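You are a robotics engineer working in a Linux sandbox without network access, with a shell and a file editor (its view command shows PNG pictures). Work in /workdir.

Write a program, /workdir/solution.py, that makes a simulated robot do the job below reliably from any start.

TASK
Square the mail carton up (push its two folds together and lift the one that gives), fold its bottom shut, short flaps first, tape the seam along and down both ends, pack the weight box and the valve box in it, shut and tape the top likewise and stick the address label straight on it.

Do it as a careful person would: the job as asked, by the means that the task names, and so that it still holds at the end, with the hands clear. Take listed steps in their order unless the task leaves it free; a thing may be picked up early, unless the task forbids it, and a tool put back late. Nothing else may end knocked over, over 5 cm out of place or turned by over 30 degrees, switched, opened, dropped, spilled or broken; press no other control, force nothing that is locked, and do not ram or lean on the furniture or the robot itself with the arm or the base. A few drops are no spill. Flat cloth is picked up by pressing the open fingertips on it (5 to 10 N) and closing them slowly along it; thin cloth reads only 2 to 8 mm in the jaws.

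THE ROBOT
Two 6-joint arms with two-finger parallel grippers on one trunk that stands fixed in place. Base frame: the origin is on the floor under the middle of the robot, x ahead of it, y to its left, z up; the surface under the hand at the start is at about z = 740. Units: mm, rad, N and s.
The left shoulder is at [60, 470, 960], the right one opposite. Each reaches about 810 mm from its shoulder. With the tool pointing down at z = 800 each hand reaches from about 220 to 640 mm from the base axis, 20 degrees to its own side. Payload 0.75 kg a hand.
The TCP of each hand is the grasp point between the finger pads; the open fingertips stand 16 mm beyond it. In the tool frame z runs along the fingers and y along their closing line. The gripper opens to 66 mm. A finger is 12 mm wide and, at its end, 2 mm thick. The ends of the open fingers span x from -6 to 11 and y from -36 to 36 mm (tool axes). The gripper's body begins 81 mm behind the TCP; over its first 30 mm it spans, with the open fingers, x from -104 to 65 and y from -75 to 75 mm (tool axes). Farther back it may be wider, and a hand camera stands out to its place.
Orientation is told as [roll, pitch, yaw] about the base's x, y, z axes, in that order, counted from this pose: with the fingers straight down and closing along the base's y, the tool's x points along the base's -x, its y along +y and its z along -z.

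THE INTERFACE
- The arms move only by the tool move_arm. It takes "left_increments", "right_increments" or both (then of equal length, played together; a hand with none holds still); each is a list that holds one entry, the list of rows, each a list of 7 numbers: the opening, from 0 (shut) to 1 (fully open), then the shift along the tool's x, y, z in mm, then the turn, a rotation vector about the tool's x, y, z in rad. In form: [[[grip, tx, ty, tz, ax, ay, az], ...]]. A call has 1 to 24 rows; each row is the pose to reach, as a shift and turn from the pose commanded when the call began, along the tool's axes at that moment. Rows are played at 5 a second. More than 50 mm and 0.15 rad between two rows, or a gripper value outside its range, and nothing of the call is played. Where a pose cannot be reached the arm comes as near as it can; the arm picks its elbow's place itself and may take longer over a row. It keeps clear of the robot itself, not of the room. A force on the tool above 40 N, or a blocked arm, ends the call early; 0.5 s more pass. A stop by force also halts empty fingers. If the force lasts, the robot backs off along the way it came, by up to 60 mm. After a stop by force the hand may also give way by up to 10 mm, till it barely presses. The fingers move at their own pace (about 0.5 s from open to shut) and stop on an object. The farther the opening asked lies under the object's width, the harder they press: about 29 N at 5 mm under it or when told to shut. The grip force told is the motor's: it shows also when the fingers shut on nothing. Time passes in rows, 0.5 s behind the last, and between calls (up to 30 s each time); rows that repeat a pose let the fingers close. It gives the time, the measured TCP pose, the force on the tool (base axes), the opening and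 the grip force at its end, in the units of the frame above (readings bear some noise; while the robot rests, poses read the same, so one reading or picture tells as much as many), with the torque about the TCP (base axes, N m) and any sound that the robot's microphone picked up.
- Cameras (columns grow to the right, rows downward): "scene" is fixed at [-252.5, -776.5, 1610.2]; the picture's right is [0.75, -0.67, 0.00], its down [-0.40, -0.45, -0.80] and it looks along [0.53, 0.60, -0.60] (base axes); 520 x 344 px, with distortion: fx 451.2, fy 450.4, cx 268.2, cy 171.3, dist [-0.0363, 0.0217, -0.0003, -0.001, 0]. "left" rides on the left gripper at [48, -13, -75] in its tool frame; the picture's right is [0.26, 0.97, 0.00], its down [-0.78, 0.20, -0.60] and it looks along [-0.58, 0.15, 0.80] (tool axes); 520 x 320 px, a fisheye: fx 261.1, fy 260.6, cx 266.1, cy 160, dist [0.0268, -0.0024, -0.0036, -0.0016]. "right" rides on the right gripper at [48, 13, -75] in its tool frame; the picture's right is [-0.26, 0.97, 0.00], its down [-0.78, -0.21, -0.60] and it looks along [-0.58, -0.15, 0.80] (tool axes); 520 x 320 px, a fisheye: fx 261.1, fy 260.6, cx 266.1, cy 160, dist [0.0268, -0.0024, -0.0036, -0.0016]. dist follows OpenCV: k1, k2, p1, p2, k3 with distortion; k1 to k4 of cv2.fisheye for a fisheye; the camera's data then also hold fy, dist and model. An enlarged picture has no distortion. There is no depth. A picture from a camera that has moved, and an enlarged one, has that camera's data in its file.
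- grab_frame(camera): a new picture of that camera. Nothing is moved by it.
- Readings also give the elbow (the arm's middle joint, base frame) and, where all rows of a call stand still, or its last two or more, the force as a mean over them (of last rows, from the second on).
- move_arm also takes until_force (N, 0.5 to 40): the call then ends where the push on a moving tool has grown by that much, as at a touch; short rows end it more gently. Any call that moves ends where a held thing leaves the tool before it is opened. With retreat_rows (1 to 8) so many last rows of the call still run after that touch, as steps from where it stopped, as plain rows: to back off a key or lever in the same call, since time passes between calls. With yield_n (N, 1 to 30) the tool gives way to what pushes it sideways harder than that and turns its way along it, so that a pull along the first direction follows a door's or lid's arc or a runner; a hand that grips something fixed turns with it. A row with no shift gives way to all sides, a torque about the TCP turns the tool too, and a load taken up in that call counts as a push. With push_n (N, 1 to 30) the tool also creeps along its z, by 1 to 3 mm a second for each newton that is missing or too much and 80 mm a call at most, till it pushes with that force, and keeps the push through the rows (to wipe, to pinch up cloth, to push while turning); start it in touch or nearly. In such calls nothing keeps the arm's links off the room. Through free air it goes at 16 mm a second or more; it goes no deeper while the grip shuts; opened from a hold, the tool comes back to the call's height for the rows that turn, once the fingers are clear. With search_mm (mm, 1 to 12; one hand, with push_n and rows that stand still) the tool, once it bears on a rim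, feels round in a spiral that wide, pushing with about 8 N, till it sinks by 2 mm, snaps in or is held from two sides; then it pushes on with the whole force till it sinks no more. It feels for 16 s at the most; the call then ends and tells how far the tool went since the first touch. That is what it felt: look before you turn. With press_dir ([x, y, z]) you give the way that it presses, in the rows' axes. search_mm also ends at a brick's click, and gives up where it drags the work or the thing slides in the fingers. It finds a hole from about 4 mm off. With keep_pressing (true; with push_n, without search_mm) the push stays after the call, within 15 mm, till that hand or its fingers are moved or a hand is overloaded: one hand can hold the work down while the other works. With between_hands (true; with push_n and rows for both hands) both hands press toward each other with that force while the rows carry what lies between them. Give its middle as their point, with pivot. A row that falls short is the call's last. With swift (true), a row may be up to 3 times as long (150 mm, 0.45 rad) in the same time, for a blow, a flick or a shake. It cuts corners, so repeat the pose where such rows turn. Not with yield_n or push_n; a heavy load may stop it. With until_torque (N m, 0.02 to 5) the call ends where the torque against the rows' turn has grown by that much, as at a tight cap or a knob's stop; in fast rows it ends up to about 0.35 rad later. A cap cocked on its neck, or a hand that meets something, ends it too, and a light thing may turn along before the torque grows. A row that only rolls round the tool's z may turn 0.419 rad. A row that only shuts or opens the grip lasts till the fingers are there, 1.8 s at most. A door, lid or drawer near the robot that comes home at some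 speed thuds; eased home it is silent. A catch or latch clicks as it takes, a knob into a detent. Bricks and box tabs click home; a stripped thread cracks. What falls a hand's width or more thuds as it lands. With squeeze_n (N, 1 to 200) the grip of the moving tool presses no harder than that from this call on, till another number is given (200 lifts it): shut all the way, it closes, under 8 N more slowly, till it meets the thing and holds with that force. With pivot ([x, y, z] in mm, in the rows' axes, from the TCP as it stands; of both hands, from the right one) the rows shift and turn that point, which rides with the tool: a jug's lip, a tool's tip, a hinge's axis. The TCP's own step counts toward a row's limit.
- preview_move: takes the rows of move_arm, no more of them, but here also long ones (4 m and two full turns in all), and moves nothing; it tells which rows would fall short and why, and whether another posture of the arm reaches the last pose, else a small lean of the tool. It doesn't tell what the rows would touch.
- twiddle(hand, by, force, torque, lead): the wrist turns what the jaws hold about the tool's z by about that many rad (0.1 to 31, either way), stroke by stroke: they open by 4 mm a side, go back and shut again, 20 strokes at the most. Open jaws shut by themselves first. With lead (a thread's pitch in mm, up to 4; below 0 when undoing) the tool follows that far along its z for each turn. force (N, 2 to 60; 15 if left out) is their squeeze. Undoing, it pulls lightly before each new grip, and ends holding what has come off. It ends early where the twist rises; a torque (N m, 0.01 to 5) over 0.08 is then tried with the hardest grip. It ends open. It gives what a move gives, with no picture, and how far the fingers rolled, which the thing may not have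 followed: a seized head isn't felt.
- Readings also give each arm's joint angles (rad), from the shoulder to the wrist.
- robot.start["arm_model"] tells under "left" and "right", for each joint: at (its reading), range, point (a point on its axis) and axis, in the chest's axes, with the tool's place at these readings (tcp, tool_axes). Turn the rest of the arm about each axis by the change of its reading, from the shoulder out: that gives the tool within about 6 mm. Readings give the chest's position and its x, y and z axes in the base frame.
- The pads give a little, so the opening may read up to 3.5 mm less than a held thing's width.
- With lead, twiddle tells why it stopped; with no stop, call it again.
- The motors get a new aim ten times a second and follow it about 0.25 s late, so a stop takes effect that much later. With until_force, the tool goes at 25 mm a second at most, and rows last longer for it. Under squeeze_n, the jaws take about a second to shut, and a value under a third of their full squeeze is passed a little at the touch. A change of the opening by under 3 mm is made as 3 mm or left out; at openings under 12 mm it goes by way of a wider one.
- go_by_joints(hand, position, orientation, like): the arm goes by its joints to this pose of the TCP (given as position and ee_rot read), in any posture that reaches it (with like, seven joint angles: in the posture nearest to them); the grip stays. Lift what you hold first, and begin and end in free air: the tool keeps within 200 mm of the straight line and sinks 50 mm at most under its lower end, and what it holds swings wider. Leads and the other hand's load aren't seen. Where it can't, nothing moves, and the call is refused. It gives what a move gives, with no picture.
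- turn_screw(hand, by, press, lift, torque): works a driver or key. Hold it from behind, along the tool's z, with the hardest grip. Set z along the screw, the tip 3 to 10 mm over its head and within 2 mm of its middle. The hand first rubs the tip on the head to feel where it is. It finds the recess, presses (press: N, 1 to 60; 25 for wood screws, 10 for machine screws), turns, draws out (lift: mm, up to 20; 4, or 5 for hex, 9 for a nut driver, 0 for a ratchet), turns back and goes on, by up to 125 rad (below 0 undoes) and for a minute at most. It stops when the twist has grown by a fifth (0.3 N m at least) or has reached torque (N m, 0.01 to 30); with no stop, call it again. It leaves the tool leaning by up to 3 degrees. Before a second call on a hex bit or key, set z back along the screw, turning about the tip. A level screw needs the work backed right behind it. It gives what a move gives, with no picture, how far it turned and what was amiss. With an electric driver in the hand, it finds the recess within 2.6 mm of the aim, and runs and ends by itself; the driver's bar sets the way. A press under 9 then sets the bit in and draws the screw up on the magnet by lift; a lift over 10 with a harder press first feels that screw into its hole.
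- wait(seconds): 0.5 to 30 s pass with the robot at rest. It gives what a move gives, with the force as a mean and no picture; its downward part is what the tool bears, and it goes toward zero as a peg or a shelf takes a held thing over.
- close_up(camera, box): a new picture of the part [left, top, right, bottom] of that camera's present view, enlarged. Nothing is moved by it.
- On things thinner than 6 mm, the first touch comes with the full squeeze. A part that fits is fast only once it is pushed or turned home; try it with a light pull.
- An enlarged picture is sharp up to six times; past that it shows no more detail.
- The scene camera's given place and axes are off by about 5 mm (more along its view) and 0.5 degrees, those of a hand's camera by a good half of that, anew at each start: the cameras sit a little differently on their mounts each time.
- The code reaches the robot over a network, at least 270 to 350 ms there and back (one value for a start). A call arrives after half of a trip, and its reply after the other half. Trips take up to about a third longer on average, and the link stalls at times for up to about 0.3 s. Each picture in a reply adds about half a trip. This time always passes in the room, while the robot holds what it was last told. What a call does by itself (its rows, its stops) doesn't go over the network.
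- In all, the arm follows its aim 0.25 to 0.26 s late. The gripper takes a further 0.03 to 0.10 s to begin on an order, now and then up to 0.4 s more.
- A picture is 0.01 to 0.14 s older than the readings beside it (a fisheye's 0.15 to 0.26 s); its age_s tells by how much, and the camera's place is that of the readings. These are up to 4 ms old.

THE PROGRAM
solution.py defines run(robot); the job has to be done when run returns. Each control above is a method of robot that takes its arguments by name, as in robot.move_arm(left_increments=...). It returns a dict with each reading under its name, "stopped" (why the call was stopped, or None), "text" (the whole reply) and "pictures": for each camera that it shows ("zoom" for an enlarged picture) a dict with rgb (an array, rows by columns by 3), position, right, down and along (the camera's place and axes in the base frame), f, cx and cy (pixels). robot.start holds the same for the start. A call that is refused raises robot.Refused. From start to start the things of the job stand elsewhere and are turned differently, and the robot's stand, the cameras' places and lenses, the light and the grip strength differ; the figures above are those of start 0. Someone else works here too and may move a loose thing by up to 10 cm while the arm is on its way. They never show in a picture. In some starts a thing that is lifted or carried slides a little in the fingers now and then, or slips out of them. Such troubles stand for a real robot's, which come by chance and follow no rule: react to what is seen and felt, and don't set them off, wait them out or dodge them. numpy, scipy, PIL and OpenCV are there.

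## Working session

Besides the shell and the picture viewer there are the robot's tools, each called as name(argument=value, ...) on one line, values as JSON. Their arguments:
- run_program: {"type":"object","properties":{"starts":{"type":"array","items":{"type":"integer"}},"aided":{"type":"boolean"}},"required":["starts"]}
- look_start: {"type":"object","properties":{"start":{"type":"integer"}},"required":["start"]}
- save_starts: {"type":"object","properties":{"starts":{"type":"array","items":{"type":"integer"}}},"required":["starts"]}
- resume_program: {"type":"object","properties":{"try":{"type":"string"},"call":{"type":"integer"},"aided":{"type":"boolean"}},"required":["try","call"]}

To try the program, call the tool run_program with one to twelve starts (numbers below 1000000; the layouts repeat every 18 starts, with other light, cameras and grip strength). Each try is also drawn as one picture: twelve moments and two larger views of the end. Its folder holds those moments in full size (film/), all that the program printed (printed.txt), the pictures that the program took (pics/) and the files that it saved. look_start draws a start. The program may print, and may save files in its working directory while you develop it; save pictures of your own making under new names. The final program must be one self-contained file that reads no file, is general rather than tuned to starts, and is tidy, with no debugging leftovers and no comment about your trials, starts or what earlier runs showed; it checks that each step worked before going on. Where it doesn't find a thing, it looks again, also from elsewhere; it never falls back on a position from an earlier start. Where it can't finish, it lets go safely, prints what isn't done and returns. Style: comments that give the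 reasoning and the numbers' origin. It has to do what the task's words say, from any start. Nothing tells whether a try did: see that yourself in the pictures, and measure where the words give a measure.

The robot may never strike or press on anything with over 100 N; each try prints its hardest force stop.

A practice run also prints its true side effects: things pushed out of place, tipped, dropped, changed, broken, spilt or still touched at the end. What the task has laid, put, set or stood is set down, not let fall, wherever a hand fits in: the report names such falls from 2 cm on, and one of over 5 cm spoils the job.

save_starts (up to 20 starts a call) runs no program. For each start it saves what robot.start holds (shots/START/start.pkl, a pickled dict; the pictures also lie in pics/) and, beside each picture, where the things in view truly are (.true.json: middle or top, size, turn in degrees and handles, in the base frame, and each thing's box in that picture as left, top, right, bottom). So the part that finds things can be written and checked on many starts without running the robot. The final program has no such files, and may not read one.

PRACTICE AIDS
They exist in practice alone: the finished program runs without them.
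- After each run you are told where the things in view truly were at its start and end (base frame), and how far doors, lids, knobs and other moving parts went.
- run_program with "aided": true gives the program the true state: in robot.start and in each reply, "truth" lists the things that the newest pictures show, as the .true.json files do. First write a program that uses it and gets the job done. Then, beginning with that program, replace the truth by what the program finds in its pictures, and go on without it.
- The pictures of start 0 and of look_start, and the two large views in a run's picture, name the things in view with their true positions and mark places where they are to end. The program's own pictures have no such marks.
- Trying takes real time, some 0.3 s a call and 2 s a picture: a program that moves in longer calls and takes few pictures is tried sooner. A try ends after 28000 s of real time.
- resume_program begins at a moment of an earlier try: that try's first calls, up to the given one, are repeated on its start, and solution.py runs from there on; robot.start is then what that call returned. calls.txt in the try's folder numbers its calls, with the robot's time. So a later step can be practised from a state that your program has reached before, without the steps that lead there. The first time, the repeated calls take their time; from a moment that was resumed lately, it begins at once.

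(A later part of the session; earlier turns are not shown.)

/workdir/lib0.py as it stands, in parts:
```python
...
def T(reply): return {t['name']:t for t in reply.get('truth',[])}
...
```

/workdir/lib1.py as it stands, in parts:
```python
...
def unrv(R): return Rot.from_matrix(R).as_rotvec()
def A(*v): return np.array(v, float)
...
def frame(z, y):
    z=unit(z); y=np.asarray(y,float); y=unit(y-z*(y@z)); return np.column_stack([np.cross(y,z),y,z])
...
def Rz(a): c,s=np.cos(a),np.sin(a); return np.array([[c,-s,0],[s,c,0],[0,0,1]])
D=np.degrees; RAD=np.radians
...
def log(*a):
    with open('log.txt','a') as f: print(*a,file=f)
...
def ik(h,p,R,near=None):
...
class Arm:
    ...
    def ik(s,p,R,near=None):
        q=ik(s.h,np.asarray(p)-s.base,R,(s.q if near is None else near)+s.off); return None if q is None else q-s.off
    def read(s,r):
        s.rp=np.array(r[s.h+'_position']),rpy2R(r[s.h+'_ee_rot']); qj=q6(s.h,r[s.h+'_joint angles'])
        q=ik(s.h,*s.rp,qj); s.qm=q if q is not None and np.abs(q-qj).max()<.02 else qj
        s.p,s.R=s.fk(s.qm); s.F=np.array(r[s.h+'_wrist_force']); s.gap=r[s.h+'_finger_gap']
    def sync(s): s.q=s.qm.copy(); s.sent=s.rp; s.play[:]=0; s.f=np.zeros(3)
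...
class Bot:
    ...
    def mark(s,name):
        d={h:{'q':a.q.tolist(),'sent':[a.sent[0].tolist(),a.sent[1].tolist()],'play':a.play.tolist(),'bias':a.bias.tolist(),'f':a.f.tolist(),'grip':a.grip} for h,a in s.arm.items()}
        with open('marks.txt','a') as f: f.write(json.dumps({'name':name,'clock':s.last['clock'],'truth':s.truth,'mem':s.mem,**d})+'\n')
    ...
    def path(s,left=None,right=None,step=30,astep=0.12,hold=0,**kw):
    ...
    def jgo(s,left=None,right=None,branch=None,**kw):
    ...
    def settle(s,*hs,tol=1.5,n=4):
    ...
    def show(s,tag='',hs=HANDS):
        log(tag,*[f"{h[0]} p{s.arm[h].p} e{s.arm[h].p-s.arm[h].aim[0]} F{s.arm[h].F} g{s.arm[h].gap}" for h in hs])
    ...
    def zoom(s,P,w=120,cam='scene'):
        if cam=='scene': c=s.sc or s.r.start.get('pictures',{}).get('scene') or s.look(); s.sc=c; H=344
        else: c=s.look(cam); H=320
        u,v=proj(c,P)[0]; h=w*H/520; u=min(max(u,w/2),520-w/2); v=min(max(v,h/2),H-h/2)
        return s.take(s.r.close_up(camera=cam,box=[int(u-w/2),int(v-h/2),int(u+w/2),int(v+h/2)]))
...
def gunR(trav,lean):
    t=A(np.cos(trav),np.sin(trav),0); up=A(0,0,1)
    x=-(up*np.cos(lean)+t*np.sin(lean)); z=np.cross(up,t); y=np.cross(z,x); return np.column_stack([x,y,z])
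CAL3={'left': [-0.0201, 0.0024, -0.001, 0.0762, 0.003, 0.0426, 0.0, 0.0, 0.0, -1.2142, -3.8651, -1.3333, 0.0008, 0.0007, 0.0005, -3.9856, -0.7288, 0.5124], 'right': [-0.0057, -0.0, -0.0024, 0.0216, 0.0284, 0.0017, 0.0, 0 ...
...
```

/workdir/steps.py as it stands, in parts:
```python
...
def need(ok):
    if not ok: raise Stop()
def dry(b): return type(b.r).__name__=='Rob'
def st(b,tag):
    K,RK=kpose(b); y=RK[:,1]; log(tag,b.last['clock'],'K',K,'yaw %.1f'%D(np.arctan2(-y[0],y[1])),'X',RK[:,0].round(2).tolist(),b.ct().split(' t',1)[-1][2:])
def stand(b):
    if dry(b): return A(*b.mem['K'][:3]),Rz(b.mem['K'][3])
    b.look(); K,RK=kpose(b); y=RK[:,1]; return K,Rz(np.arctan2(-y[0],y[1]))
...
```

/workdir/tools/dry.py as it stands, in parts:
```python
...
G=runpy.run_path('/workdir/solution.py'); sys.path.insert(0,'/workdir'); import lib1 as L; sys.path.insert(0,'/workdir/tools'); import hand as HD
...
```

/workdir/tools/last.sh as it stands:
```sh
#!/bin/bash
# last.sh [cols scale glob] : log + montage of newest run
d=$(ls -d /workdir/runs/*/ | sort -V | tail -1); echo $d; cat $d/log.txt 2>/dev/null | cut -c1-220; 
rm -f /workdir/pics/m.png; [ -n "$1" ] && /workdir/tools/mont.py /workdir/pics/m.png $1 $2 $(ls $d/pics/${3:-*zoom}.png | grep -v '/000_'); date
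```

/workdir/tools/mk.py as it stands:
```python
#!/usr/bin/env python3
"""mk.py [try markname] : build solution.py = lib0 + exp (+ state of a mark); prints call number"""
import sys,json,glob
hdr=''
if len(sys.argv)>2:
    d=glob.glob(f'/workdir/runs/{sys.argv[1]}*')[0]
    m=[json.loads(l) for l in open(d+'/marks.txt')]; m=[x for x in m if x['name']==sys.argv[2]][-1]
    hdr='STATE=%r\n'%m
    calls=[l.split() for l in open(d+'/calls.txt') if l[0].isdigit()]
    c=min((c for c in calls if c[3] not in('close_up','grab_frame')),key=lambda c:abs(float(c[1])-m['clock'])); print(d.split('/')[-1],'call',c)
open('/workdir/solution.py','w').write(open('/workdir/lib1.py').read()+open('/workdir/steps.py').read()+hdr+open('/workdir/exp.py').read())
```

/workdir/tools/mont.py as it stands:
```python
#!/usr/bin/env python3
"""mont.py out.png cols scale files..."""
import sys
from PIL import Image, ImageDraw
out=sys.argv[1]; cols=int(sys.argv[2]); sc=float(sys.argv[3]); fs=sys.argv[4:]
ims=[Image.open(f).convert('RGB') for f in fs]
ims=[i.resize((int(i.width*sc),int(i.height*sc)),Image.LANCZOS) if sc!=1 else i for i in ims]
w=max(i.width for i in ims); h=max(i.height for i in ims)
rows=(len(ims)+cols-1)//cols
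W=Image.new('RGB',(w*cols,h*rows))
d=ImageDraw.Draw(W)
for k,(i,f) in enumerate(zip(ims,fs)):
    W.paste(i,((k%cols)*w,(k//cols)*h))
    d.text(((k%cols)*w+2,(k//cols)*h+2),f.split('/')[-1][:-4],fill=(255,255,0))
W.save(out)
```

View /workdir/pics/m.png

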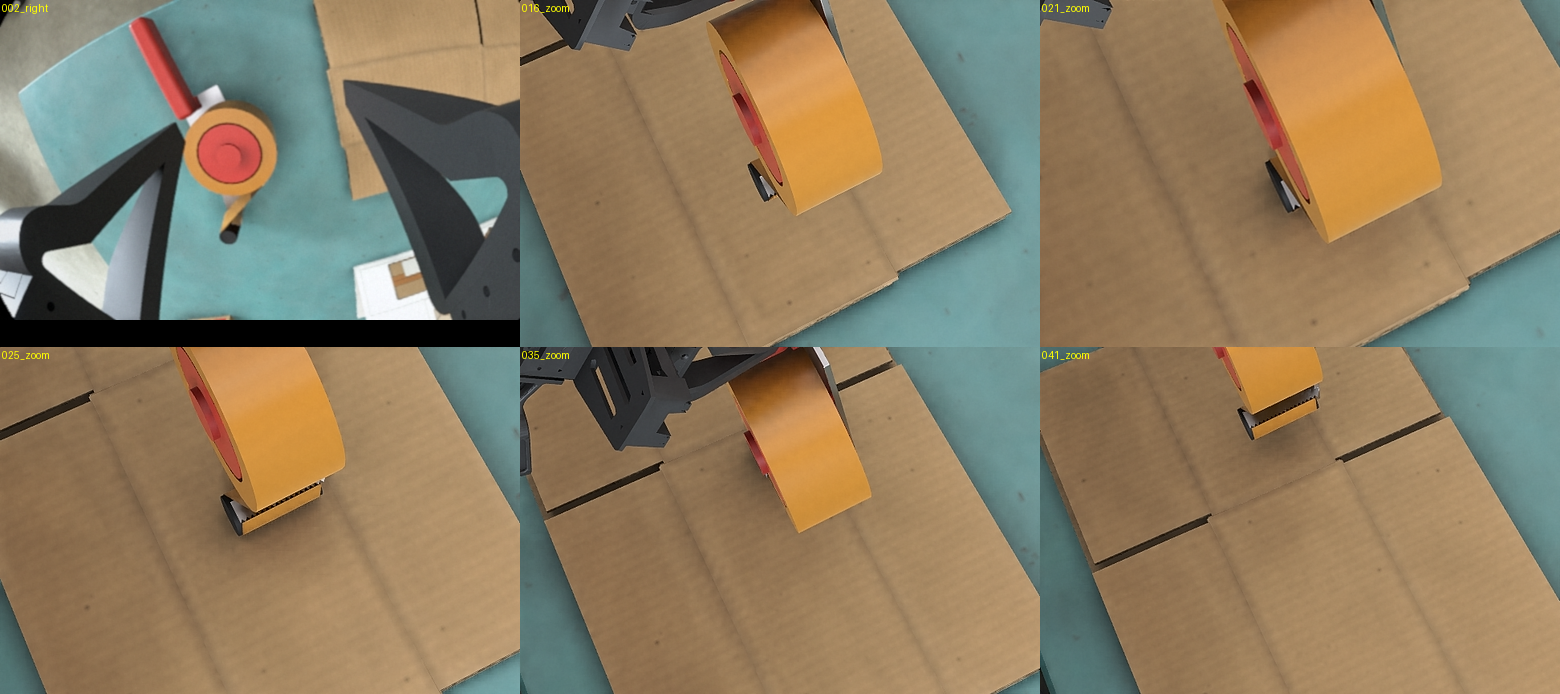

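```bash
cd /workdir && cat >> steps.py <<'E'
GP=A(-42,-17.6,2); RT=frame(A(np.sin(.66),0,-np.cos(.66)),A(0,1,0)); RO=A(141,-50.5,0)
def getgun(b):
    t=b.truth['red tape gun']; Rg=Rz(RAD(t['yaw'])); G=A(*t['centre']); b.mem['gun']=[*G.tolist(),RAD(t['yaw'])]
    at=lambda z,g:(G+Rg@(GP+A(0,0,z)),Rg@RT,g)
    need(b.path(right=[(A(330,-400,1060),None,.9)])); need(b.jgo(right=at(130,.9)))
    need(b.path(right=[at(30,.9)],step=20)); b.settle('right'); need(b.path(right=[at(0,.9)],step=6)); b.settle('right')
    need(b.path(right=[at(0,0)],hold=5)); log('gun gap',b.Rt.gap)
    need(b.path(right=[at(20,0)],step=7)); need(b.path(right=[at(200,0)],step=20))
def gun(K,S,Y,Z,L,f=(0,0),X=0,w=3):
    Rg=gunR(np.pi/2+unrv(S)[2],L); return (K+S@A(X,Y,Z)+Rg@(GP-RO),Rg@RT,0,S@A(0,f[0],f[1]+w))
def gunerr(b):
    t=b.new.get('red tape gun')
    if not t: return 'gun unseen'
    a=b.Rt; Rg=a.R@RT.T; G=a.p-Rg@GP
    return 'gun c%s h%s'%(Rg.T@(A(*t['centre'])-G),Rg.T@(A(*t['handles'][0])-G))
E
cat > exp.py <<'E'
def run(robot):
    b=Bot(robot,CAL3); K,S=(A(382,-173,876),Rz(RAD(34))) if dry(b) else stand(b)
    b.truth.setdefault('red tape gun',{'centre':[364,-556,769],'yaw':10})
    g=lambda *a,**k:gun(K,S,*a,**k)
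    def look(tag,Y,Z,w=130): b.zoom(K+S@A(0,Y,Z),w); st(b,tag); b.show(gunerr(b),['right'])
    try:
        getgun(b); need(b.jgo(right=g(-200,60,0)[:3])); need(b.path(right=[g(-155,10,0)])); b.settle('right'); look('near',-130,30); b.mark('near')
        need(b.path(right=[g(-135.5,10,0),g(-135.5,10,0,(5,0))],step=5)); look('touch',-130,30)
        need(b.path(right=[g(-135.5,54.5,0,(5,0))],step=6)); look('up',-130,30)
        need(b.path(right=[g(-123.5-12*np.cos(a),54.5+12*np.sin(a),0,(5*np.cos(a),-8*np.sin(a))) for a in (.4,.8,1.2,1.57)]+[g(-90,66.5,0,(0,-8))],step=6)); look('corner',-110,40)
        need(b.path(right=[g(-20,66.5,0,(0,-8))],step=8)); look('top',-90,40,170); b.mark('top')
    except Stop: log('stop')
E
tools/mk.py 047 shut && tools/dry.py 3
```

```text
047_start3 call ['44', '147.1', 's', 'move_arm']
corner 44.9 K [ 382.2 -173.1  876.3] yaw 34.0 X [0.0, -0.0, -1.0]  bb:90 bt:0 bw:88 Fb:90 Ft:2 lb:94 lt:-0 lw:92 rb:94 rt:0 rw:92
gun c[311.4 167.1 219.9] h[313.2 144.6 312.1] r p[ 446.3 -276.5 1117.8] e[-2.8 -0.5 -7.7] F[0 0 0] g20
UNREACHABLE right [ 427.3 -243.8 1125.5] [   0.    52.2 -146. ] [ 31.4 -17.  110.4   2.9  33.  174.7] [ 29.7 -16.9 110.3   5.1  33.1 171.8]
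UNREACHABLE right [ 427.3 -243.8 1125.5] [   0.    52.2 -146. ] [ 31.4 -17.  110.4   2.9  33.  174.7] [ 29.7 -16.9 110.3   5.1  33.1 171.8]
  File "/workdir/solution.py", line 333, in run
    need(b.path(right=[g(-20,66.5,0,(0,-8))],step=8)); look('top',-90,40,170); b.mark('top')
         ~~~~~~^^^^^^^^^^^^^^^^^^^^^^^^^^^^^^^^^^^^^
  File "/workdir/solution.py", line 165, in path
    log('UNREACHABLE',h,pp,D(R2rpy(RR)),None if q2 is None else D(q2),D(q[h])); raise RuntimeError('unreachable')
                                                                                ^^^^^^^^^^^^^^^^^^^^^^^^^^^^^^^^^
RuntimeError: unreachable
```

```bash
cd /workdir && cat > /tmp/t.py <<'E'
import sys; sys.path.insert(0,'/workdir')
exec(open('/workdir/lib1.py').read()+open('/workdir/steps.py').read())
for Kz in (876,795):
  for yaw in (0,15,34,55):
    K=A(382,-173,Kz); S=Rz(RAD(yaw)); print('Kz',Kz,'yaw',yaw)
    for Y,Z,L in ((-135,10,-15),(-135,10,0),(-120,66,0),(-60,66,15),(0,66,30),(60,66,45),(123,66,55),(135,10,55),(135,10,35)):
        p,R,*_=gun(K,S,Y,Z,RAD(L)); s=ik('right',p,R)
        print('  ',Y,Z,L,None if s is None else '  '.join(str(D(q).round().astype(int).tolist()) for q in s))
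E
python3 /tmp/t.py | head -42
```

```text
Kz 876 yaw 0
   -135 10 -15 [18, -35, 138, -12, 24, -146]  [18, -35, 138, 168, -24, 34]
   -135 10 0 [39, -28, 130, -46, 43, -117]  [39, -28, 130, 134, -43, 63]
   -120 66 0 [42, -27, 118, -41, 53, -124]  [42, -27, 118, 139, -53, 56]
   -60 66 15 [60, -6, 100, -53, 73, -117]  [60, -6, 100, 127, -73, 63]
   0 66 30 [69, 18, 72, -58, 90, -126]  [69, 18, 72, 122, -90, 54]
   60 66 45 None
   123 66 55 None
   135 10 55 None
   135 10 35 None
Kz 876 yaw 15
   -135 10 -15 [4, -22, 129, 41, 27, 148]  [4, -22, 129, -139, -27, -32]
   -135 10 0 [24, -23, 126, -16, 26, -160]  [24, -23, 126, 164, -26, 20]
   -120 66 0 [28, -24, 116, -16, 38, -159]  [28, -24, 116, 164, -38, 21]
   -60 66 15 [55, -12, 106, -48, 57, -131]  [55, -12, 106, 132, -57, 49]
   0 66 30 [70, 8, 87, -58, 76, -129]  [70, 8, 87, 122, -76, 51]
   60 66 45 [78, 32, 58, -64, 92, -141]  [78, 32, 58, 116, -92, 39]
   123 66 55 None
   135 10 55 None
   135 10 35 [80, 40, 50, -60, 89, -133]  [80, 40, 50, 120, -89, 47]
Kz 876 yaw 34
   -135 10 -15 [1, -4, 111, 55, 44, 122]  [1, -4, 111, -125, -44, -58]
   -135 10 0 [14, -11, 116, 34, 30, 137]  [14, -11, 116, -146, -30, -43]
   -120 66 0 [16, -14, 107, 23, 38, 151]  [16, -14, 107, -157, -38, -29]
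   -60 66 15 [45, -15, 109, -30, 39, -161]  [45, -15, 109, 150, -39, 19]
   0 66 30 [69, -5, 102, -57, 57, -138]  [69, -5, 102, 123, -57, 42]
   60 66 45 [83, 13, 88, -66, 75, -137]  [83, 13, 88, 114, -75, 43]
   123 66 55 [91, 31, 68, -70, 87, -143]  [91, 31, 68, 110, -87, 37]
   135 10 55 [92, 35, 70, -70, 85, -136]  [92, 35, 70, 110, -85, 44]
   135 10 35 [86, 18, 85, -62, 71, -126]  [86, 18, 85, 118, -71, 54]
Kz 876 yaw 55
   -135 10 -15 [3, 16, 86, 55, 62, 115]  [3, 16, 86, -125, -62, -65]
   -135 10 0 [11, 4, 98, 49, 47, 111]  [11, 4, 98, -131, -47, -69]
   -120 66 0 [12, 1, 91, 42, 53, 122]  [12, 1, 91, -138, -53, -58]
   -60 66 15 [33, -13, 107, 15, 34, 143]  [33, -13, 107, -165, -34, -37]
   0 66 30 [62, -16, 114, -43, 35, -163]  [62, -16, 114, 137, -35, 17]
   60 66 45 [86, -7, 113, -70, 56, -139]  [86, -7, 113, 110, -56, 41]
   123 66 55 [99, 7, 104, -75, 71, -135]  [99, 7, 104, 105, -71, 45]
   135 10 55 [101, 13, 108, -77, 70, -125]  [101, 13, 108, 103, -70, 55]
   135 10 35 [90, -2, 113, -67, 54, -127]  [90, -2, 113, 113, -54, 53]
Kz 795 yaw 0
   -135 10 -15 [18, -27, 150, -55, 6, -103]  [18, -27, 150, 125, -6, 77]
```

```bash
cd /workdir
python3 - <<'E'
s=open('steps.py').read()
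s=s.replace("RT=frame(A(np.sin(.66),0,-np.cos(.66)),A(0,1,0))","TILT=.55; RT=frame(A(np.sin(TILT),0,-np.cos(TILT)),A(0,-1,0))")
s=s.replace("need(b.path(right=[at(200,0)],step=20))","need(b.path(right=[at(200,0)],step=20)); b.zoom(G+A(0,0,200),260); log('lifted',gunerr(b),b.new.get('red tape gun'))")
open('steps.py','w').write(s)
E
tools/mk.py 047 shut && tools/dry.py 3 && cat tools/hand.py
```

```text
047_start3 call ['44', '147.1', 's', 'move_arm']
dry ok: 34 calls 57 s
import numpy as np, itertools
def boxes(h,g):
    w=33*g; s=-13 if h=='left' else 13; B=[]
    for sg in (1,-1):
        for z0,z1,x,t in ((16,-15,7,10),(-15,-50,14,24),(-50,-81,20,38)):
            B.append(('finger',[-x,min(sg*w,sg*(w+t)),z1],[x,max(sg*w,sg*(w+t)),z0]))
    B+=[('rail',[-25,-75,-111],[25,75,-81]),('housing',[-104,-22,-135],[-25,22,-85]),('cam',[25,s-9,-100],[62,s+9,-66]),('body',[-32,-32,-230],[32,32,-111])]
    return [(n,np.array(a,float),np.array(b,float)) for n,a,b in B]
def pts(a,b,d=10):
    ax=[np.linspace(a[i],b[i],max(2,int((b[i]-a[i])/d)+1)) for i in range(3)]
    P=np.array(list(itertools.product(*ax))); m=((P==a)|(P==b)).sum(1)>=1; return P[m]
def sd(P,a,b):
    d=np.maximum(a-P,P-b); return np.linalg.norm(np.maximum(d,0),axis=1)+np.minimum(d.max(1),0)
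_c={}
def cloud(h,g):
    k=(h,round(g,1))
    if k not in _c: _c[k]=[(n,pts(a,b)) for n,a,b in boxes(h,k[1])]
    return _c[k]
def gap(l,r):
    """l,r=(p,R,g) -> (distance, names)"""
    best=(1e9,)
    for n,P in cloud('left',l[2]):
        Q=(l[0]+P@l[1].T-r[0])@r[1]
        for m,a,b in boxes('right',r[2]): best=min(best,(round(sd(Q,a,b).min()),n,m))
    return best
```

resume_program(try="047_start3", call=44, aided=true)

```text
start 3: the program ran to its end; ended at 207 s after 34 calls; force stops 0; side effects: mo carton back bottom is still touched; mo carton front bottom is still touched; picture: runs/048_start3/film.png
truly, at the start (base frame, mm): mail carton middle [390.0, -115.0, 742.0], turned -90.0 degrees; weight box middle [420.0, 183.0, 758.0], turned -107.0 degrees; mail carton inside top [345.0, -115.0, 828.0], turned -90.0 degrees; valve box middle [277.0, 147.0, 760.0], turned 64.0 degrees; address label middle [515.0, 130.0, 815.0], turned -90.0 degrees; mail carton left bottom flap middle [300.0, -80.0, 749.0], turned to 0.0 degrees (shut 90.0, open 0.0); label feeder middle [541.0, 130.0, 777.0], turned -90.0 degrees; mail carton front bottom flap middle [296.0, -115.0, 742.0], turned to 0.0 degrees (shut 90.0, open 0.0); mail carton left wall middle [390.0, -80.0, 749.0], turned to 2.0 degrees (shut 90.0, open 0.0); mail carton back bottom flap middle [296.0, -285.0, 752.0], turned to 0.0 degrees (shut 90.0, open 0.0); mail carton left top flap middle [480.0, -80.0, 749.0], turned to 0.0 degrees (shut 90.0, open 0.0); mail carton back wall middle [390.0, -285.0, 752.0], turned to 178.0 degrees (shut 90.0, open 0.0); mail carton front top flap middle [484.0, -115.0, 742.0], turned to 0.0 degrees (shut 90.0, open 0.0); mail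 carton back top flap middle [484.0, -285.0, 752.0], turned to 0.0 degrees (shut 90.0, open 0.0)
truly, at the end (base frame, mm): mail carton middle [311.0, -224.0, 876.0], turned -57.0 degrees; weight box middle [420.0, 183.0, 758.0], turned -107.0 degrees; mail carton inside top [384.0, -176.0, 921.0], turned -57.0 degrees; valve box middle [277.0, 147.0, 760.0], turned 64.0 degrees; address label middle [515.0, 130.0, 815.0], turned -90.0 degrees; mail carton left bottom flap middle [340.0, -106.0, 920.0], turned to 94.3 degrees (shut 90.0, open 0.0); mail carton back bottom flap middle [416.0, -146.0, 927.0], turned to 90.4 degrees (shut 90.0, open 0.0); mail carton front bottom flap middle [347.0, -200.0, 927.0], turned to 90.4 degrees (shut 90.0, open 0.0); mail carton left wall middle [315.0, -71.0, 876.0], turned to 92.1 degrees (shut 90.0, open 0.0); mail carton back wall middle [453.0, -122.0, 876.0], turned to 87.9 degrees (shut 90.0, open 0.0); mail carton right bottom flap middle [424.0, -240.0, 920.0], turned to 94.4 degrees (shut 90.0, open 0.0); mail carton left top flap middle [315.0, -71.0, 786.0], turned to -0.0 degrees (shut 90.0, open 0.0); mail carton right wall middle [449.0, -274.0, 876.0], turned to 92.1 degrees (shut 90.0, open 0.0); mail carton front top flap middle [313.0, -223.0, 783.0], turned to 1.9 degrees (shut 90.0, open 0.0); mail carton right top flap middle [449.0, -275.0, 787.0], turned to 0.0 degrees (shut 90.0, open 0.0); label feeder middle [541.0, 130.0, 777.0], turned -90.0 degrees
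truly, parts that move: mail carton left bottom flap turns from 90 (shut) to 0 (open) degrees: 0 at the start, 0 to 154.6 on the way, 94.3 at the end; mail carton front bottom flap turns from 90 (shut) to 0 (open) degrees: 0 at the start, 0 to 90.4 on the way, 90.4 at the end; mail carton left wall turns from 90 (shut) to 0 (open) degrees: 2 at the start, 2 to 92.1 on the way, 92.1 at the end; mail carton back bottom flap turns from 90 (shut) to 0 (open) degrees: 0 at the start, 0 to 90.4 on the way, 90.4 at the end; mail carton left top flap turns from 90 (shut) to 0 (open) degrees: 0 at the start, 0 to 0 on the way, -0 at the end; mail carton back wall turns from 90 (shut) to 0 (open) degrees: 178 at the start, 87.9 to 178 on the way, 87.9 at the end; mail carton front top flap turns from 90 (shut) to 0 (open) degrees: 0 at the start, -0.1 to 2 on the way, 1.9 at the end; mail carton back top flap turns from 90 (shut) to 0 (open) degrees: 0 at the start, -0.2 to 1.8 on the way, 0.7 at the end
```

```bash
cd /workdir && tools/last.sh 3 1
```

```text
/workdir/runs/048_start3/
gun gap 0.0
lifted gun c[   2.   -16.8 -235.1] h[ -91.7  -31.6 -234.5] {'name': 'red tape gun', 'centre': [364.0, -556.0, 769.0], 'size': [307.0, 125.0, 58.0], 'yaw': 10.0, 'tilt': 0, 'foot_top_z': [740.0, 798.0], 'handles': [[275.0
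near 194.5 K [ 382.1 -173.1  876.3] yaw 34.0 X [-0.0, -0.0, -1.0]  bb:90 bw:88 Fb:90 Ft:2 lb:94 lt:-0 lw:92 rb:94 rt:0 rw:92
gun unseen r p[ 486.8 -335.5 1099.2] e[ 1.5 -5.  30. ] F[2.  0.7 3.5] g0.0
touch 197.1 K [ 382.2 -173.3  876.3] yaw 33.9 X [-0.0, -0.0, -1.0]  bb:90 Fb:90 Ft:2 lb:94 lt:-0 lw:92 rb:94 rt:0 rw:92
gun c[293.4 124.2 221.4] h[295.  102.2 313.7] r p[ 472.1 -311.6 1099.6] e[-2.4  2.7 30.3] F[7.1 2.2 0.6] g0.0
up 200.1 K [ 382.2 -173.3  876.3] yaw 33.9 X [-0.0, -0.0, -1.0]  bb:90 Fb:90 Ft:2 lb:94 lt:-0 lw:92 rb:94 rt:0 rw:92
gun unseen r p[ 473.8 -308.9 1145.2] e[-0.6  5.4 31.5] F[-0.1 -0.3 -5.8] g0.0
corner 203.5 K [ 382.2 -173.4  876.3] yaw 33.9 X [-0.0, -0.0, -1.0]  bb:90 Fb:90 Ft:2 lb:94 lt:-0 lw:92 rb:94 rt:0 rw:92
gun unseen r p[ 450.2 -276.  1141.9] e[ 1.1  0.5 16.1] F[8.1 3.1 4.8] g0.0
top 206.7 K [ 382.1 -173.1  876.3] yaw 34.0 X [-0.0, -0.0, -1.0]  bb:90 bw:88 Fb:90 Ft:2 lb:94 lt:-0 lw:92 rb:94 rt:0 rw:92
gun unseen r p[ 408.  -215.8 1141.4] e[-2.   2.6 15.7] F[-0.1 -0.7 -1.4] g0.0
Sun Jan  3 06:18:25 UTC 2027
```

View /workdir/pics/m.png

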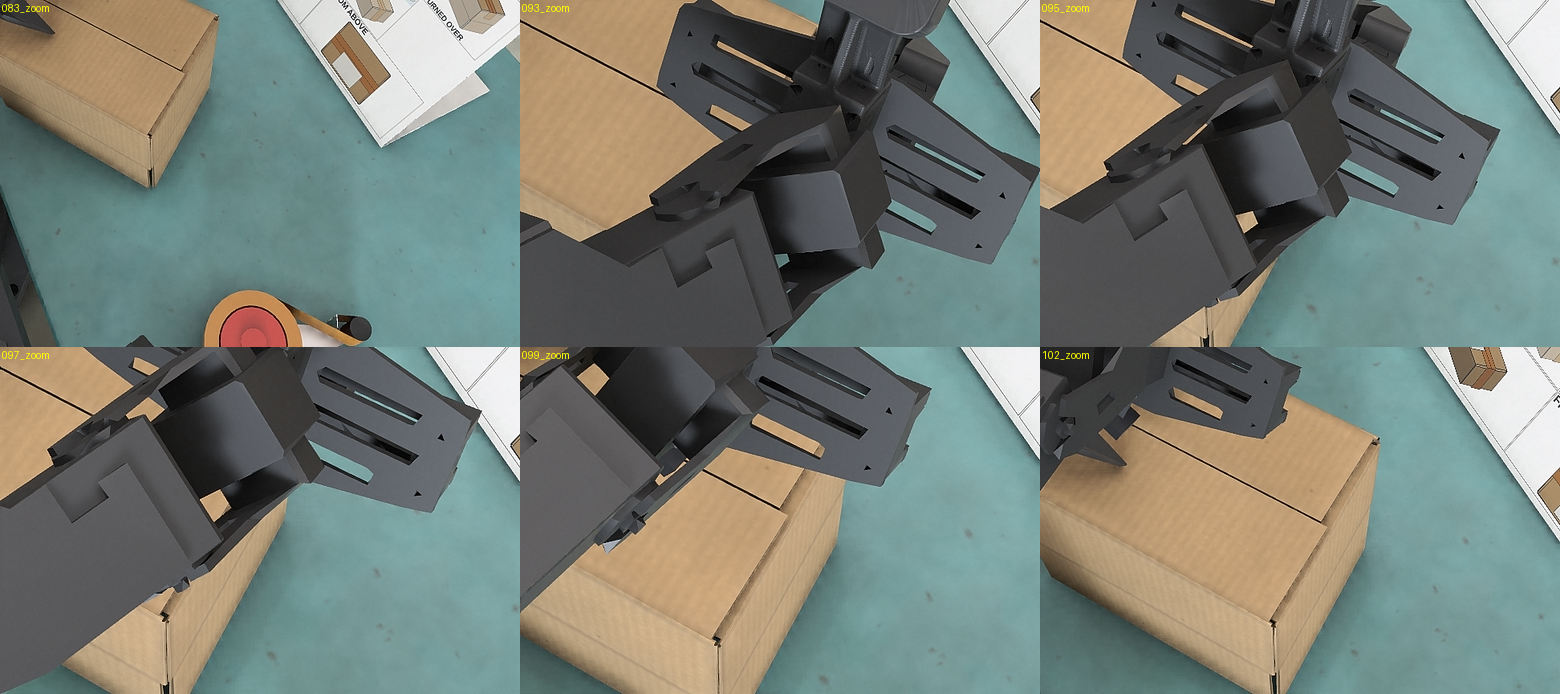

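```bash
cd /workdir && cat > exp.py <<'E'
def run(robot):
    b=Bot(robot,CAL3)
    t={'centre':[364,-556,769],'yaw':10}; Rg=Rz(RAD(t['yaw'])); G=A(*t['centre'])
    at=lambda z,g:(G+Rg@(GP+A(0,0,z)),Rg@RT,g)
    def sh(tag): b.show(tag,['right']); log('   ',D(b.Rt.qm),b.last['text'][:200].replace('\n','|'))
    b.path(right=[(A(330,-400,1060),None,.9)]); sh('a'); b.jgo(right=at(130,.9)); sh('j')
    for z in (90,60,40,20,0): b.path(right=[at(z,.9)],step=10); sh(z)
    b.look('right'); b.look()
E
tools/mk.py 047 shut && tools/dry.py 3
```

```text
047_start3 call ['44', '147.1', 's', 'move_arm']
dry ok: 11 calls 18 s
```

resume_program(try="047_start3", call=44, aided=true)

```text
start 3: the program ran to its end; ended at 166 s after 10 calls; force stops 0; side effects: mo carton back bottom is still touched; mo carton front bottom is still touched; picture: runs/049_start3/film.png
truly, at the start (base frame, mm): mail carton middle [390.0, -115.0, 742.0], turned -90.0 degrees; weight box middle [420.0, 183.0, 758.0], turned -107.0 degrees; mail carton inside top [345.0, -115.0, 828.0], turned -90.0 degrees; valve box middle [277.0, 147.0, 760.0], turned 64.0 degrees; address label middle [515.0, 130.0, 815.0], turned -90.0 degrees; mail carton left bottom flap middle [300.0, -80.0, 749.0], turned to 0.0 degrees (shut 90.0, open 0.0); label feeder middle [541.0, 130.0, 777.0], turned -90.0 degrees; mail carton front bottom flap middle [296.0, -115.0, 742.0], turned to 0.0 degrees (shut 90.0, open 0.0); mail carton left wall middle [390.0, -80.0, 749.0], turned to 2.0 degrees (shut 90.0, open 0.0); mail carton back bottom flap middle [296.0, -285.0, 752.0], turned to 0.0 degrees (shut 90.0, open 0.0); mail carton left top flap middle [480.0, -80.0, 749.0],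 turned to 0.0 degrees (shut 90.0, open 0.0); mail carton back wall middle [390.0, -285.0, 752.0], turned to 178.0 degrees (shut 90.0, open 0.0); mail carton front top flap middle [484.0, -115.0, 742.0], turned to 0.0 degrees (shut 90.0, open 0.0); mail carton back top flap middle [484.0, -285.0, 752.0], turned to 0.0 degrees (shut 90.0, open 0.0)
truly, at the end (base frame, mm): mail carton middle [311.0, -223.0, 876.0], turned -57.0 degrees; weight box middle [420.0, 183.0, 758.0], turned -107.0 degrees; mail carton inside top [384.0, -176.0, 921.0], turned -57.0 degrees; valve box middle [277.0, 147.0, 760.0], turned 64.0 degrees; address label middle [515.0, 130.0, 815.0], turned -90.0 degrees; mail carton left bottom flap middle [340.0, -106.0, 920.0], turned to 94.3 degrees (shut 90.0, open 0.0); mail carton back bottom flap middle [416.0, -146.0, 927.0], turned to 90.4 degrees (shut 90.0, open 0.0); mail carton front bottom flap middle [347.0, -200.0, 927.0], turned to 90.4 degrees (shut 90.0, open 0.0); red tape gun middle [364.0, -556.0, 769.0], turned 10.0 degrees; mail carton left wall middle [315.0, -71.0, 876.0], turned to 92.1 degrees (shut 90.0, open 0.0); mail carton back wall middle [453.0, -122.0, 876.0], turned to 87.9 degrees (shut 90.0, open 0.0); mail carton right bottom flap middle [424.0, -240.0, 920.0], turned to 94.4 degrees (shut 90.0, open 0.0); mail carton right wall middle [449.0, -274.0, 876.0], turned to 92.1 degrees (shut 90.0, open 0.0); mail carton front top flap middle [313.0, -223.0, 783.0], turned to 2.0 degrees (shut 90.0, open 0.0); mail carton right top flap middle [449.0, -275.0, 787.0], turned to 0.0 degrees (shut 90.0, open 0.0); label feeder middle [541.0, 130.0, 777.0], turned -90.0 degrees
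truly, parts that move: mail carton left bottom flap turns from 90 (shut) to 0 (open) degrees: 0 at the start, 0 to 94.3 on the way, 94.3 at the end; mail carton front bottom flap turns from 90 (shut) to 0 (open) degrees: 0 at the start, 0 to 90.4 on the way, 90.4 at the end; mail carton left wall turns from 90 (shut) to 0 (open) degrees: 2 at the start, 2 to 92.1 on the way, 92.1 at the end; mail carton back bottom flap turns from 90 (shut) to 0 (open) degrees: 0 at the start, 0 to 90.4 on the way, 90.4 at the end; mail carton left top flap turns from 90 (shut) to 0 (open) degrees: 0 at the start, 0 to 0 on the way, 0 at the end; mail carton back wall turns from 90 (shut) to 0 (open) degrees: 178 at the start, 87.9 to 178 on the way, 87.9 at the end; mail carton front top flap turns from 90 (shut) to 0 (open) degrees: 0 at the start, 0 to 2 on the way, 2 at the end; mail carton back top flap turns from 90 (shut) to 0 (open) degrees: 0 at the start, 0 to 0 on the way, 0 at the end
```

```bash
cd /workdir && d=$(ls -d runs/*/ | sort -V | tail -1); cut -c1-260 $d/log.txt
```

```text
a r p[ 332.8 -400.9 1058.4] e[ 2.8 -0.9 -1.6] F[6.4 0.3 3.2] g59.8
    [ -0.1 -38.2 132.5  25.   52.7 -43.5] clock: 149.2|left_position: [360.7, -127.0, 946.5]|left_ee_rot: [-0.145, -0.785, -0.806]|left_wrist_force: [1.5, -3.0, 25.6]|left_wrist_torque: [-0.34, -0.21, -0.09]|left_finger_gap: 66.1|left_grasp_f
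j r p[ 325.  -579.2  898.4] e[-0.7  1.5 -2.6] F[ 2.1 -0.7  4.1] g59.8
    [-38.5 -15.7 146.6  40.9  34.2  99.2] clock: 158.2|left_position: [360.7, -126.9, 946.5]|left_ee_rot: [-0.145, -0.784, -0.806]|left_wrist_force: [0.7, -2.7, 25.6]|left_wrist_torque: [-0.3, -0.25, -0.06]|left_finger_gap: 66.1|left_grasp_fo
90 r p[ 323.6 -580.6  858.5] e[-2.1 -0.  -2.5] F[ 0.8 -1.3  4. ] g59.8
    [-39.   -7.8 149.9  54.2  27.   83.3] clock: 159.9|left_position: [360.7, -126.9, 946.5]|left_ee_rot: [-0.145, -0.784, -0.806]|left_wrist_force: [1.8, -2.8, 26.9]|left_wrist_torque: [-0.29, -0.23, -0.09]|left_finger_gap: 66.1|left_grasp_f
60 r p[ 323.  -580.3  828. ] e[-2.7  0.3 -3. ] F[ 1.  -1.3  2.3] g59.8
    [-39.   -0.7 151.7  70.4  22.9  65.2] clock: 161.7|left_position: [360.6, -126.9, 946.5]|left_ee_rot: [-0.145, -0.784, -0.806]|left_wrist_force: [1.1, -2.2, 26.3]|left_wrist_torque: [-0.3, -0.2, -0.06]|left_finger_gap: 66.1|left_grasp_for
40 r p[ 322.2 -580.3  808.8] e[-3.5  0.3 -2.2] F[ 1.3 -2.   2.5] g59.8
    [-39.    4.2 152.4  82.9  21.5  51.7] clock: 162.9|left_position: [360.6, -126.9, 946.5]|left_ee_rot: [-0.145, -0.784, -0.806]|left_wrist_force: [1.7, -3.8, 25.7]|left_wrist_torque: [-0.3, -0.23, -0.09]|left_finger_gap: 66.1|left_grasp_fo
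20 r p[ 322.1 -580.3  808.5] e[-3.6  0.3 17.5] F[ 0.8 -2.5  3.1] g59.8
    [-39.    4.3 152.4  83.2  21.5  51.5] clock: 164.1|left_position: [360.6, -126.9, 946.5]|left_ee_rot: [-0.145, -0.784, -0.806]|left_wrist_force: [1.5, -2.4, 26.1]|left_wrist_torque: [-0.29, -0.2, -0.07]|left_finger_gap: 66.1|left_grasp_fo
0 r p[ 322.1 -580.3  808.5] e[-3.6  0.3 37.5] F[ 1.  -1.8  2.2] g59.8
    [-39.    4.3 152.4  83.2  21.5  51.5] clock: 165.2|left_position: [360.6, -126.9, 946.5]|left_ee_rot: [-0.145, -0.784, -0.806]|left_wrist_force: [1.3, -3.3, 26.2]|left_wrist_torque: [-0.34, -0.2, -0.1]|left_finger_gap: 66.1|left_grasp_for
```

```bash
cd /workdir
python3 - <<'E'
s=open('steps.py').read()
i=s.index("GP=A(-42"); j=s.index("def gun(")
s=s[:i]+'''def grip(t): return frame(A(np.sin(t),0,-np.cos(t)),A(0,-1,0))
GP=A(-42,-17.6,2); TILT=.6; RT=grip(TILT); RO=A(141,-50.5,0)
def getgun(b):
    t=b.truth['red tape gun']; Rg=Rz(RAD(t['yaw'])); G=A(*t['centre']); b.mem['gun']=[*G.tolist(),RAD(t['yaw'])]
    at=lambda z,g,t=0:(G+Rg@(GP+A(0,0,z)),Rg@grip(t),g)
    need(b.path(right=[(A(330,-400,1060),None,.9)])); need(b.jgo(right=at(130,.9)))
    need(b.path(right=[at(30,.9)],step=20)); b.settle('right'); need(b.path(right=[at(0,.9)],step=6)); b.show('at gun',['right'])
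    need(b.path(right=[at(0,0)],hold=5)); log('gun gap',b.Rt.gap)
    need(b.path(right=[at(25,0),at(60,0,.25),at(100,0,.5),at(160,0,.7)],step=8,astep=.06)); b.look(); log('lifted',gunerr(b),b.Rt.gap,b.last['right_wrist_torque'])
'''+s[j:]
open('steps.py','w').write(s)
E
cat > exp.py <<'E'
def run(robot):
    b=Bot(robot,CAL3); K,S=(A(382,-173,876),Rz(RAD(34))) if dry(b) else stand(b)
    b.truth.setdefault('red tape gun',{'centre':[364,-556,769],'yaw':10})
    g=lambda *a,**k:gun(K,S,*a,**k)
    def look(tag,Y,Z,w=130): b.zoom(K+S@A(0,Y,Z),w); st(b,tag); b.show(gunerr(b),['right'])
    try:
        getgun(b); need(dry(b) or b.Rt.gap>15); need(b.jgo(right=g(-220,60,0)[:3])); need(b.path(right=[g(-155,10,0)])); b.settle('right'); look('near',-130,90,260); b.mark('near')
        need(b.path(right=[g(-135.5,10,0),g(-135.5,10,0,(5,0))],step=5)); look('touch',-130,30)
        need(b.path(right=[g(-135.5,54.5,0,(5,0))],step=6)); look('up',-130,30)
        need(b.path(right=[g(-123.5-12*np.cos(a),54.5+12*np.sin(a),0,(5*np.cos(a),-8*np.sin(a))) for a in (.4,.8,1.2,1.57)]+[g(-90,66.5,0,(0,-8))],step=6)); look('corner',-110,40)
        need(b.path(right=[g(-20,66.5,0,(0,-8))],step=8)); look('top',-90,40,170); b.mark('top')
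    except Stop: log('stop')
E
tools/mk.py 047 shut && tools/dry.py 3
```

```text
047_start3 call ['44', '147.1', 's', 'move_arm']
dry ok: 29 calls 54 s
```

resume_program(try="047_start3", call=44, aided=true)

```text
start 3: the program ran to its end; ended at 200 s after 24 calls; force stops 0; side effects: mo carton back bottom is still touched; mo carton front bottom is still touched; mo gun is still touched; picture: runs/050_start3/film.png
truly, at the start (base frame, mm): mail carton middle [390.0, -115.0, 742.0], turned -90.0 degrees; weight box middle [420.0, 183.0, 758.0], turned -107.0 degrees; mail carton inside top [345.0, -115.0, 828.0], turned -90.0 degrees; valve box middle [277.0, 147.0, 760.0], turned 64.0 degrees; address label middle [515.0, 130.0, 815.0], turned -90.0 degrees; mail carton left bottom flap middle [300.0, -80.0, 749.0], turned to 0.0 degrees (shut 90.0, open 0.0); label feeder middle [541.0, 130.0, 777.0], turned -90.0 degrees; mail carton front bottom flap middle [296.0, -115.0, 742.0], turned to 0.0 degrees (shut 90.0, open 0.0); mail carton left wall middle [390.0, -80.0, 749.0], turned to 2.0 degrees (shut 90.0, open 0.0); mail carton back bottom flap middle [296.0, -285.0, 752.0], turned to 0.0 degrees (shut 90.0, open 0.0); mail carton left top flap middle [480.0, -80.0, 749.0], turned to 0.0 degrees (shut 90.0, open 0.0); mail carton back wall middle [390.0, -285.0, 752.0], turned to 178.0 degrees (shut 90.0, open 0.0); mail carton front top flap middle [484.0, -115.0, 742.0], turned to 0.0 degrees (shut 90.0, open 0.0); mail carton back top flap middle [484.0, -285.0, 752.0], turned to 0.0 degrees (shut 90.0, open 0.0)
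truly, at the end (base frame, mm): mail carton middle [290.0, -198.0, 876.0], turned -55.0 degrees; weight box middle [420.0, 183.0, 758.0], turned -107.0 degrees; mail carton inside top [362.0, -148.0, 921.0], turned -55.0 degrees; valve box middle [277.0, 147.0, 760.0], turned 64.0 degrees; address label middle [515.0, 130.0, 815.0], turned -90.0 degrees; mail carton back bottom flap middle [394.0, -118.0, 927.0], turned to 90.4 degrees (shut 90.0, open 0.0); mail carton front bottom flap middle [326.0, -173.0, 927.0], turned to 90.4 degrees (shut 90.0, open 0.0); mail carton left bottom flap middle [317.0, -80.0, 920.0], turned to 94.3 degrees (shut 90.0, open 0.0); red tape gun middle [438.0, -260.0, 1066.0], turned -35.0 degrees; mail carton right bottom flap middle [403.0, -211.0, 920.0], turned to 94.4 degrees (shut 90.0, open 0.0); mail carton back wall middle [430.0, -94.0, 876.0], turned to 87.9 degrees (shut 90.0, open 0.0); mail carton left wall middle [291.0, -45.0, 876.0], turned to 92.1 degrees (shut 90.0, open 0.0); mail carton right wall middle [429.0, -246.0, 876.0], turned to 92.1 degrees (shut 90.0, open 0.0); mail carton front top flap middle [292.0, -196.0, 783.0], turned to 3.0 degrees (shut 90.0, open 0.0); mail carton right top flap middle [429.0, -246.0, 787.0], turned to 0.0 degrees (shut 90.0, open 0.0); label feeder middle [541.0, 130.0, 777.0], turned -90.0 degrees
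truly, parts that move: mail carton left bottom flap turns from 90 (shut) to 0 (open) degrees: 0 at the start, 0 to 94.3 on the way, 94.3 at the end; mail carton front bottom flap turns from 90 (shut) to 0 (open) degrees: 0 at the start, 0 to 90.4 on the way, 90.4 at the end; mail carton left wall turns from 90 (shut) to 0 (open) degrees: 2 at the start, 2 to 92.1 on the way, 92.1 at the end; mail carton back bottom flap turns from 90 (shut) to 0 (open) degrees: 0 at the start, 0 to 90.4 on the way, 90.4 at the end; mail carton left top flap turns from 90 (shut) to 0 (open) degrees: 0 at the start, 0 to 0 on the way, 0 at the end; mail carton back wall turns from 90 (shut) to 0 (open) degrees: 178 at the start, 87.9 to 178 on the way, 87.9 at the end; mail carton front top flap turns from 90 (shut) to 0 (open) degrees: 0 at the start, 0 to 3 on the way, 3 at the end; mail carton back top flap turns from 90 (shut) to 0 (open) degrees: 0 at the start, 0 to 0 on the way, 0 at the end
```

```bash
cd /workdir && tools/last.sh 3 1
```

```text
/workdir/runs/050_start3/
at gun r p[ 325.1 -578.4  769.7] e[-0.6  2.2 -1.3] F[ 2.5 -1.9  3.6] g59.8
gun gap 22.0
lifted gun c[ 8.9  0.  -5.2] h[-81.2 -17.4  20.5] 21.7 [-0.36, 0.38, -0.09]
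near 187.4 K [ 381.9 -173.1  876.1] yaw 34.1 X [-0.0, -0.01, -1.0]  bb:90 bw:88 Fb:90 Ft:2 lb:94 lw:92 rb:94 rt:0 rw:92
gun c[12.2  0.2 -2.2] h[-77.8 -16.7  22.5] r p[ 485.6 -329.7 1069.3] e[-0.2  0.2  0.1] F[ 9.7  2.5 -1.5] g21.7
touch 190.1 K [ 382.  -173.   876.1] yaw 34.0 X [-0.0, -0.0, -1.0]  bb:90 bw:88 Fb:90 Ft:2 lb:94 lw:92 rb:94 rt:0 rw:92
gun c[11.3  0.3 -2.9] h[-78.  -17.8  22.3] r p[ 472.1 -310.8 1070.1] e[-2.7  3.   0.9] F[11.  -0.5 -2.5] g21.7
up 193.2 K [ 381.9 -173.   876.1] yaw 34.1 X [-0.0, -0.0, -1.0]  bb:90 bw:88 Fb:90 Ft:2 lb:94 lw:92 rb:94 rt:0 rw:92
gun c[11.4  0.4 -2.4] h[-77.7 -18.1  22.1] r p[ 471.8 -310.2 1113.2] e[-3.   3.6 -0.4] F[ 1.2 -1.4 -9.7] g21.7
corner 196.6 K [ 381.7 -173.4  876.1] yaw 34.2 X [-0.0, -0.0, -1.0]  bb:90 bw:88 Fb:90 Ft:2 lb:94 lw:92 rb:94 rt:0 rw:92
gun c[10.4  4.3 -2.8] h[-76.5 -22.6  21.8] r p[ 454.3 -288.2 1114.1] e[  5.  -12.  -11.5] F[13.6 -3.5 -0.6] g23.1
SOUND ['heard: rip']
top 199.8 K [ 359.8 -146.1  876.1] yaw 35.3 X [-0.0, -0.0, -1.0]  bb:90 bw:88 Fb:90 Ft:3 lb:94 lw:92 rb:94 rt:0 rw:92
gun c[ 7.7 14.3 -0.1] h[-76.6 -25.1  18.5] r p[ 416.6 -230.8 1112.7] e[  6.7 -12.6 -13. ] F[10.7 -5.2 -3.7] g27.6
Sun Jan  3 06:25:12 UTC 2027
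```

View /workdir/pics/m.png

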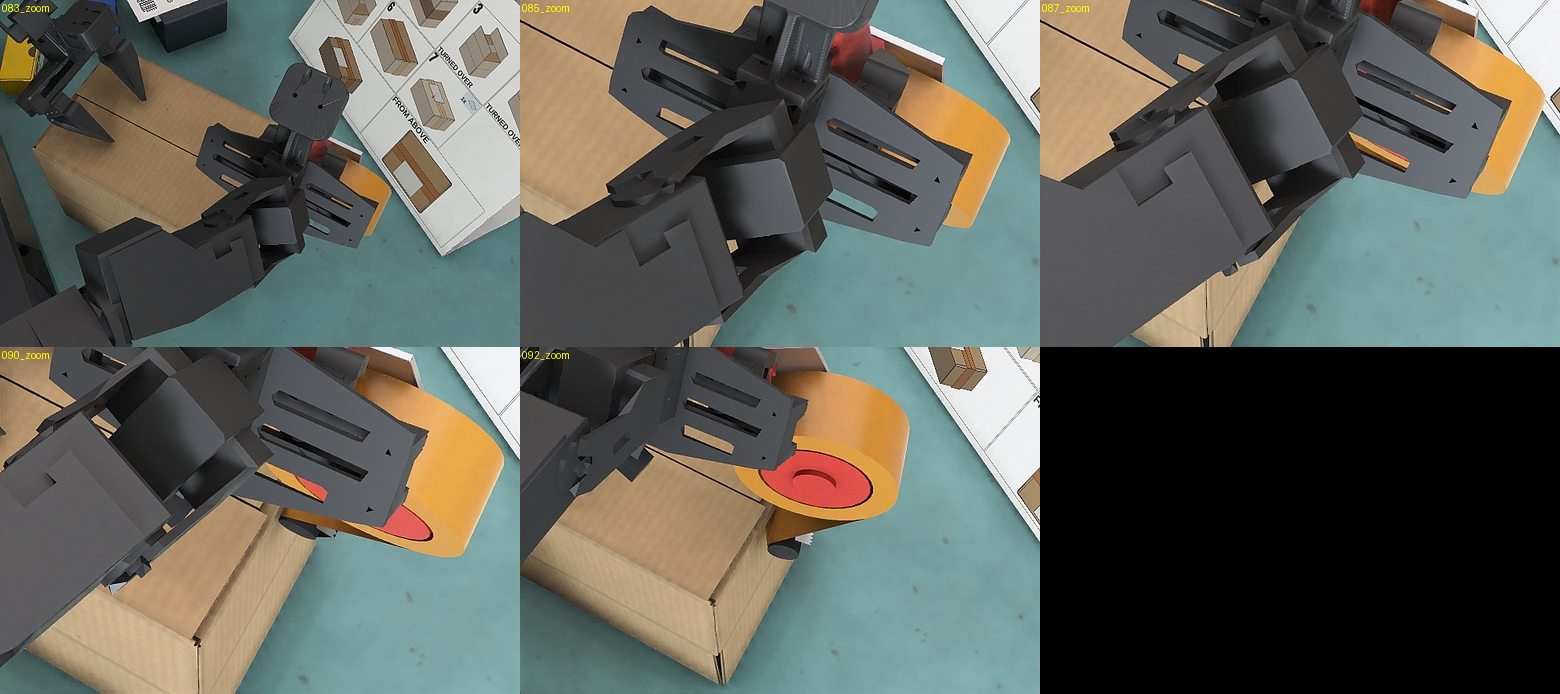

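```bash
cd /workdir
python3 - <<'E'
s=open('steps.py').read()
s=s.replace("GP=A(-42,-17.6,2); TILT=.6;","GP0=A(-42,-17.6,2); GP=A(-52.8,-17.9,-9.8); TILT=.87;").replace("(G+Rg@(GP+A(0,0,z)),Rg@grip(t),g)","(G+Rg@(GP0+A(0,0,z)),Rg@grip(t),g)")
open('steps.py','w').write(s)
E
cat > exp.py <<'E'
def run(robot):
    b=Bot(robot,CAL3); K,S=(A(382,-173,876),Rz(RAD(34))) if dry(b) else stand(b)
    g=lambda *a,**k:gun(K,S,*a,**k)
    def look(tag,Y,Z,w=130):
        b.zoom(K+S@A(0,Y,Z),w); st(b,tag); b.show(gunerr(b),['right']); log([k for k in b.new if not k.startswith('mail')])
    try:
        need(b.path(right=[g(-155,10,0)])); b.settle('right'); look('near',-130,90,260); b.mark('near')
        need(b.path(right=[g(-135.5,10,0),g(-135.5,10,0,(5,0))],step=5)); look('touch',-130,30)
        need(b.path(right=[g(-135.5,54.5,0,(5,0))],step=6)); look('up',-130,30)
        need(b.path(right=[g(-123.5-12*np.cos(a),54.5+12*np.sin(a),0,(3*np.cos(a),-3*np.sin(a))) for a in (.4,.8,1.2,1.57)]+[g(-105,66.5,0,(0,-8))],step=6)); look('corner',-110,40)
        need(b.path(right=[g(-20,66.5,0,(0,-8))],step=8)); look('top',-90,40,170); b.mark('top')
    except Stop: log('stop')
E
tools/mk.py 050 near && tools/dry.py 3
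```

```text
050_start3 call ['59', '187.4', 's', 'move_arm']
dry ok: 15 calls 16 s
```

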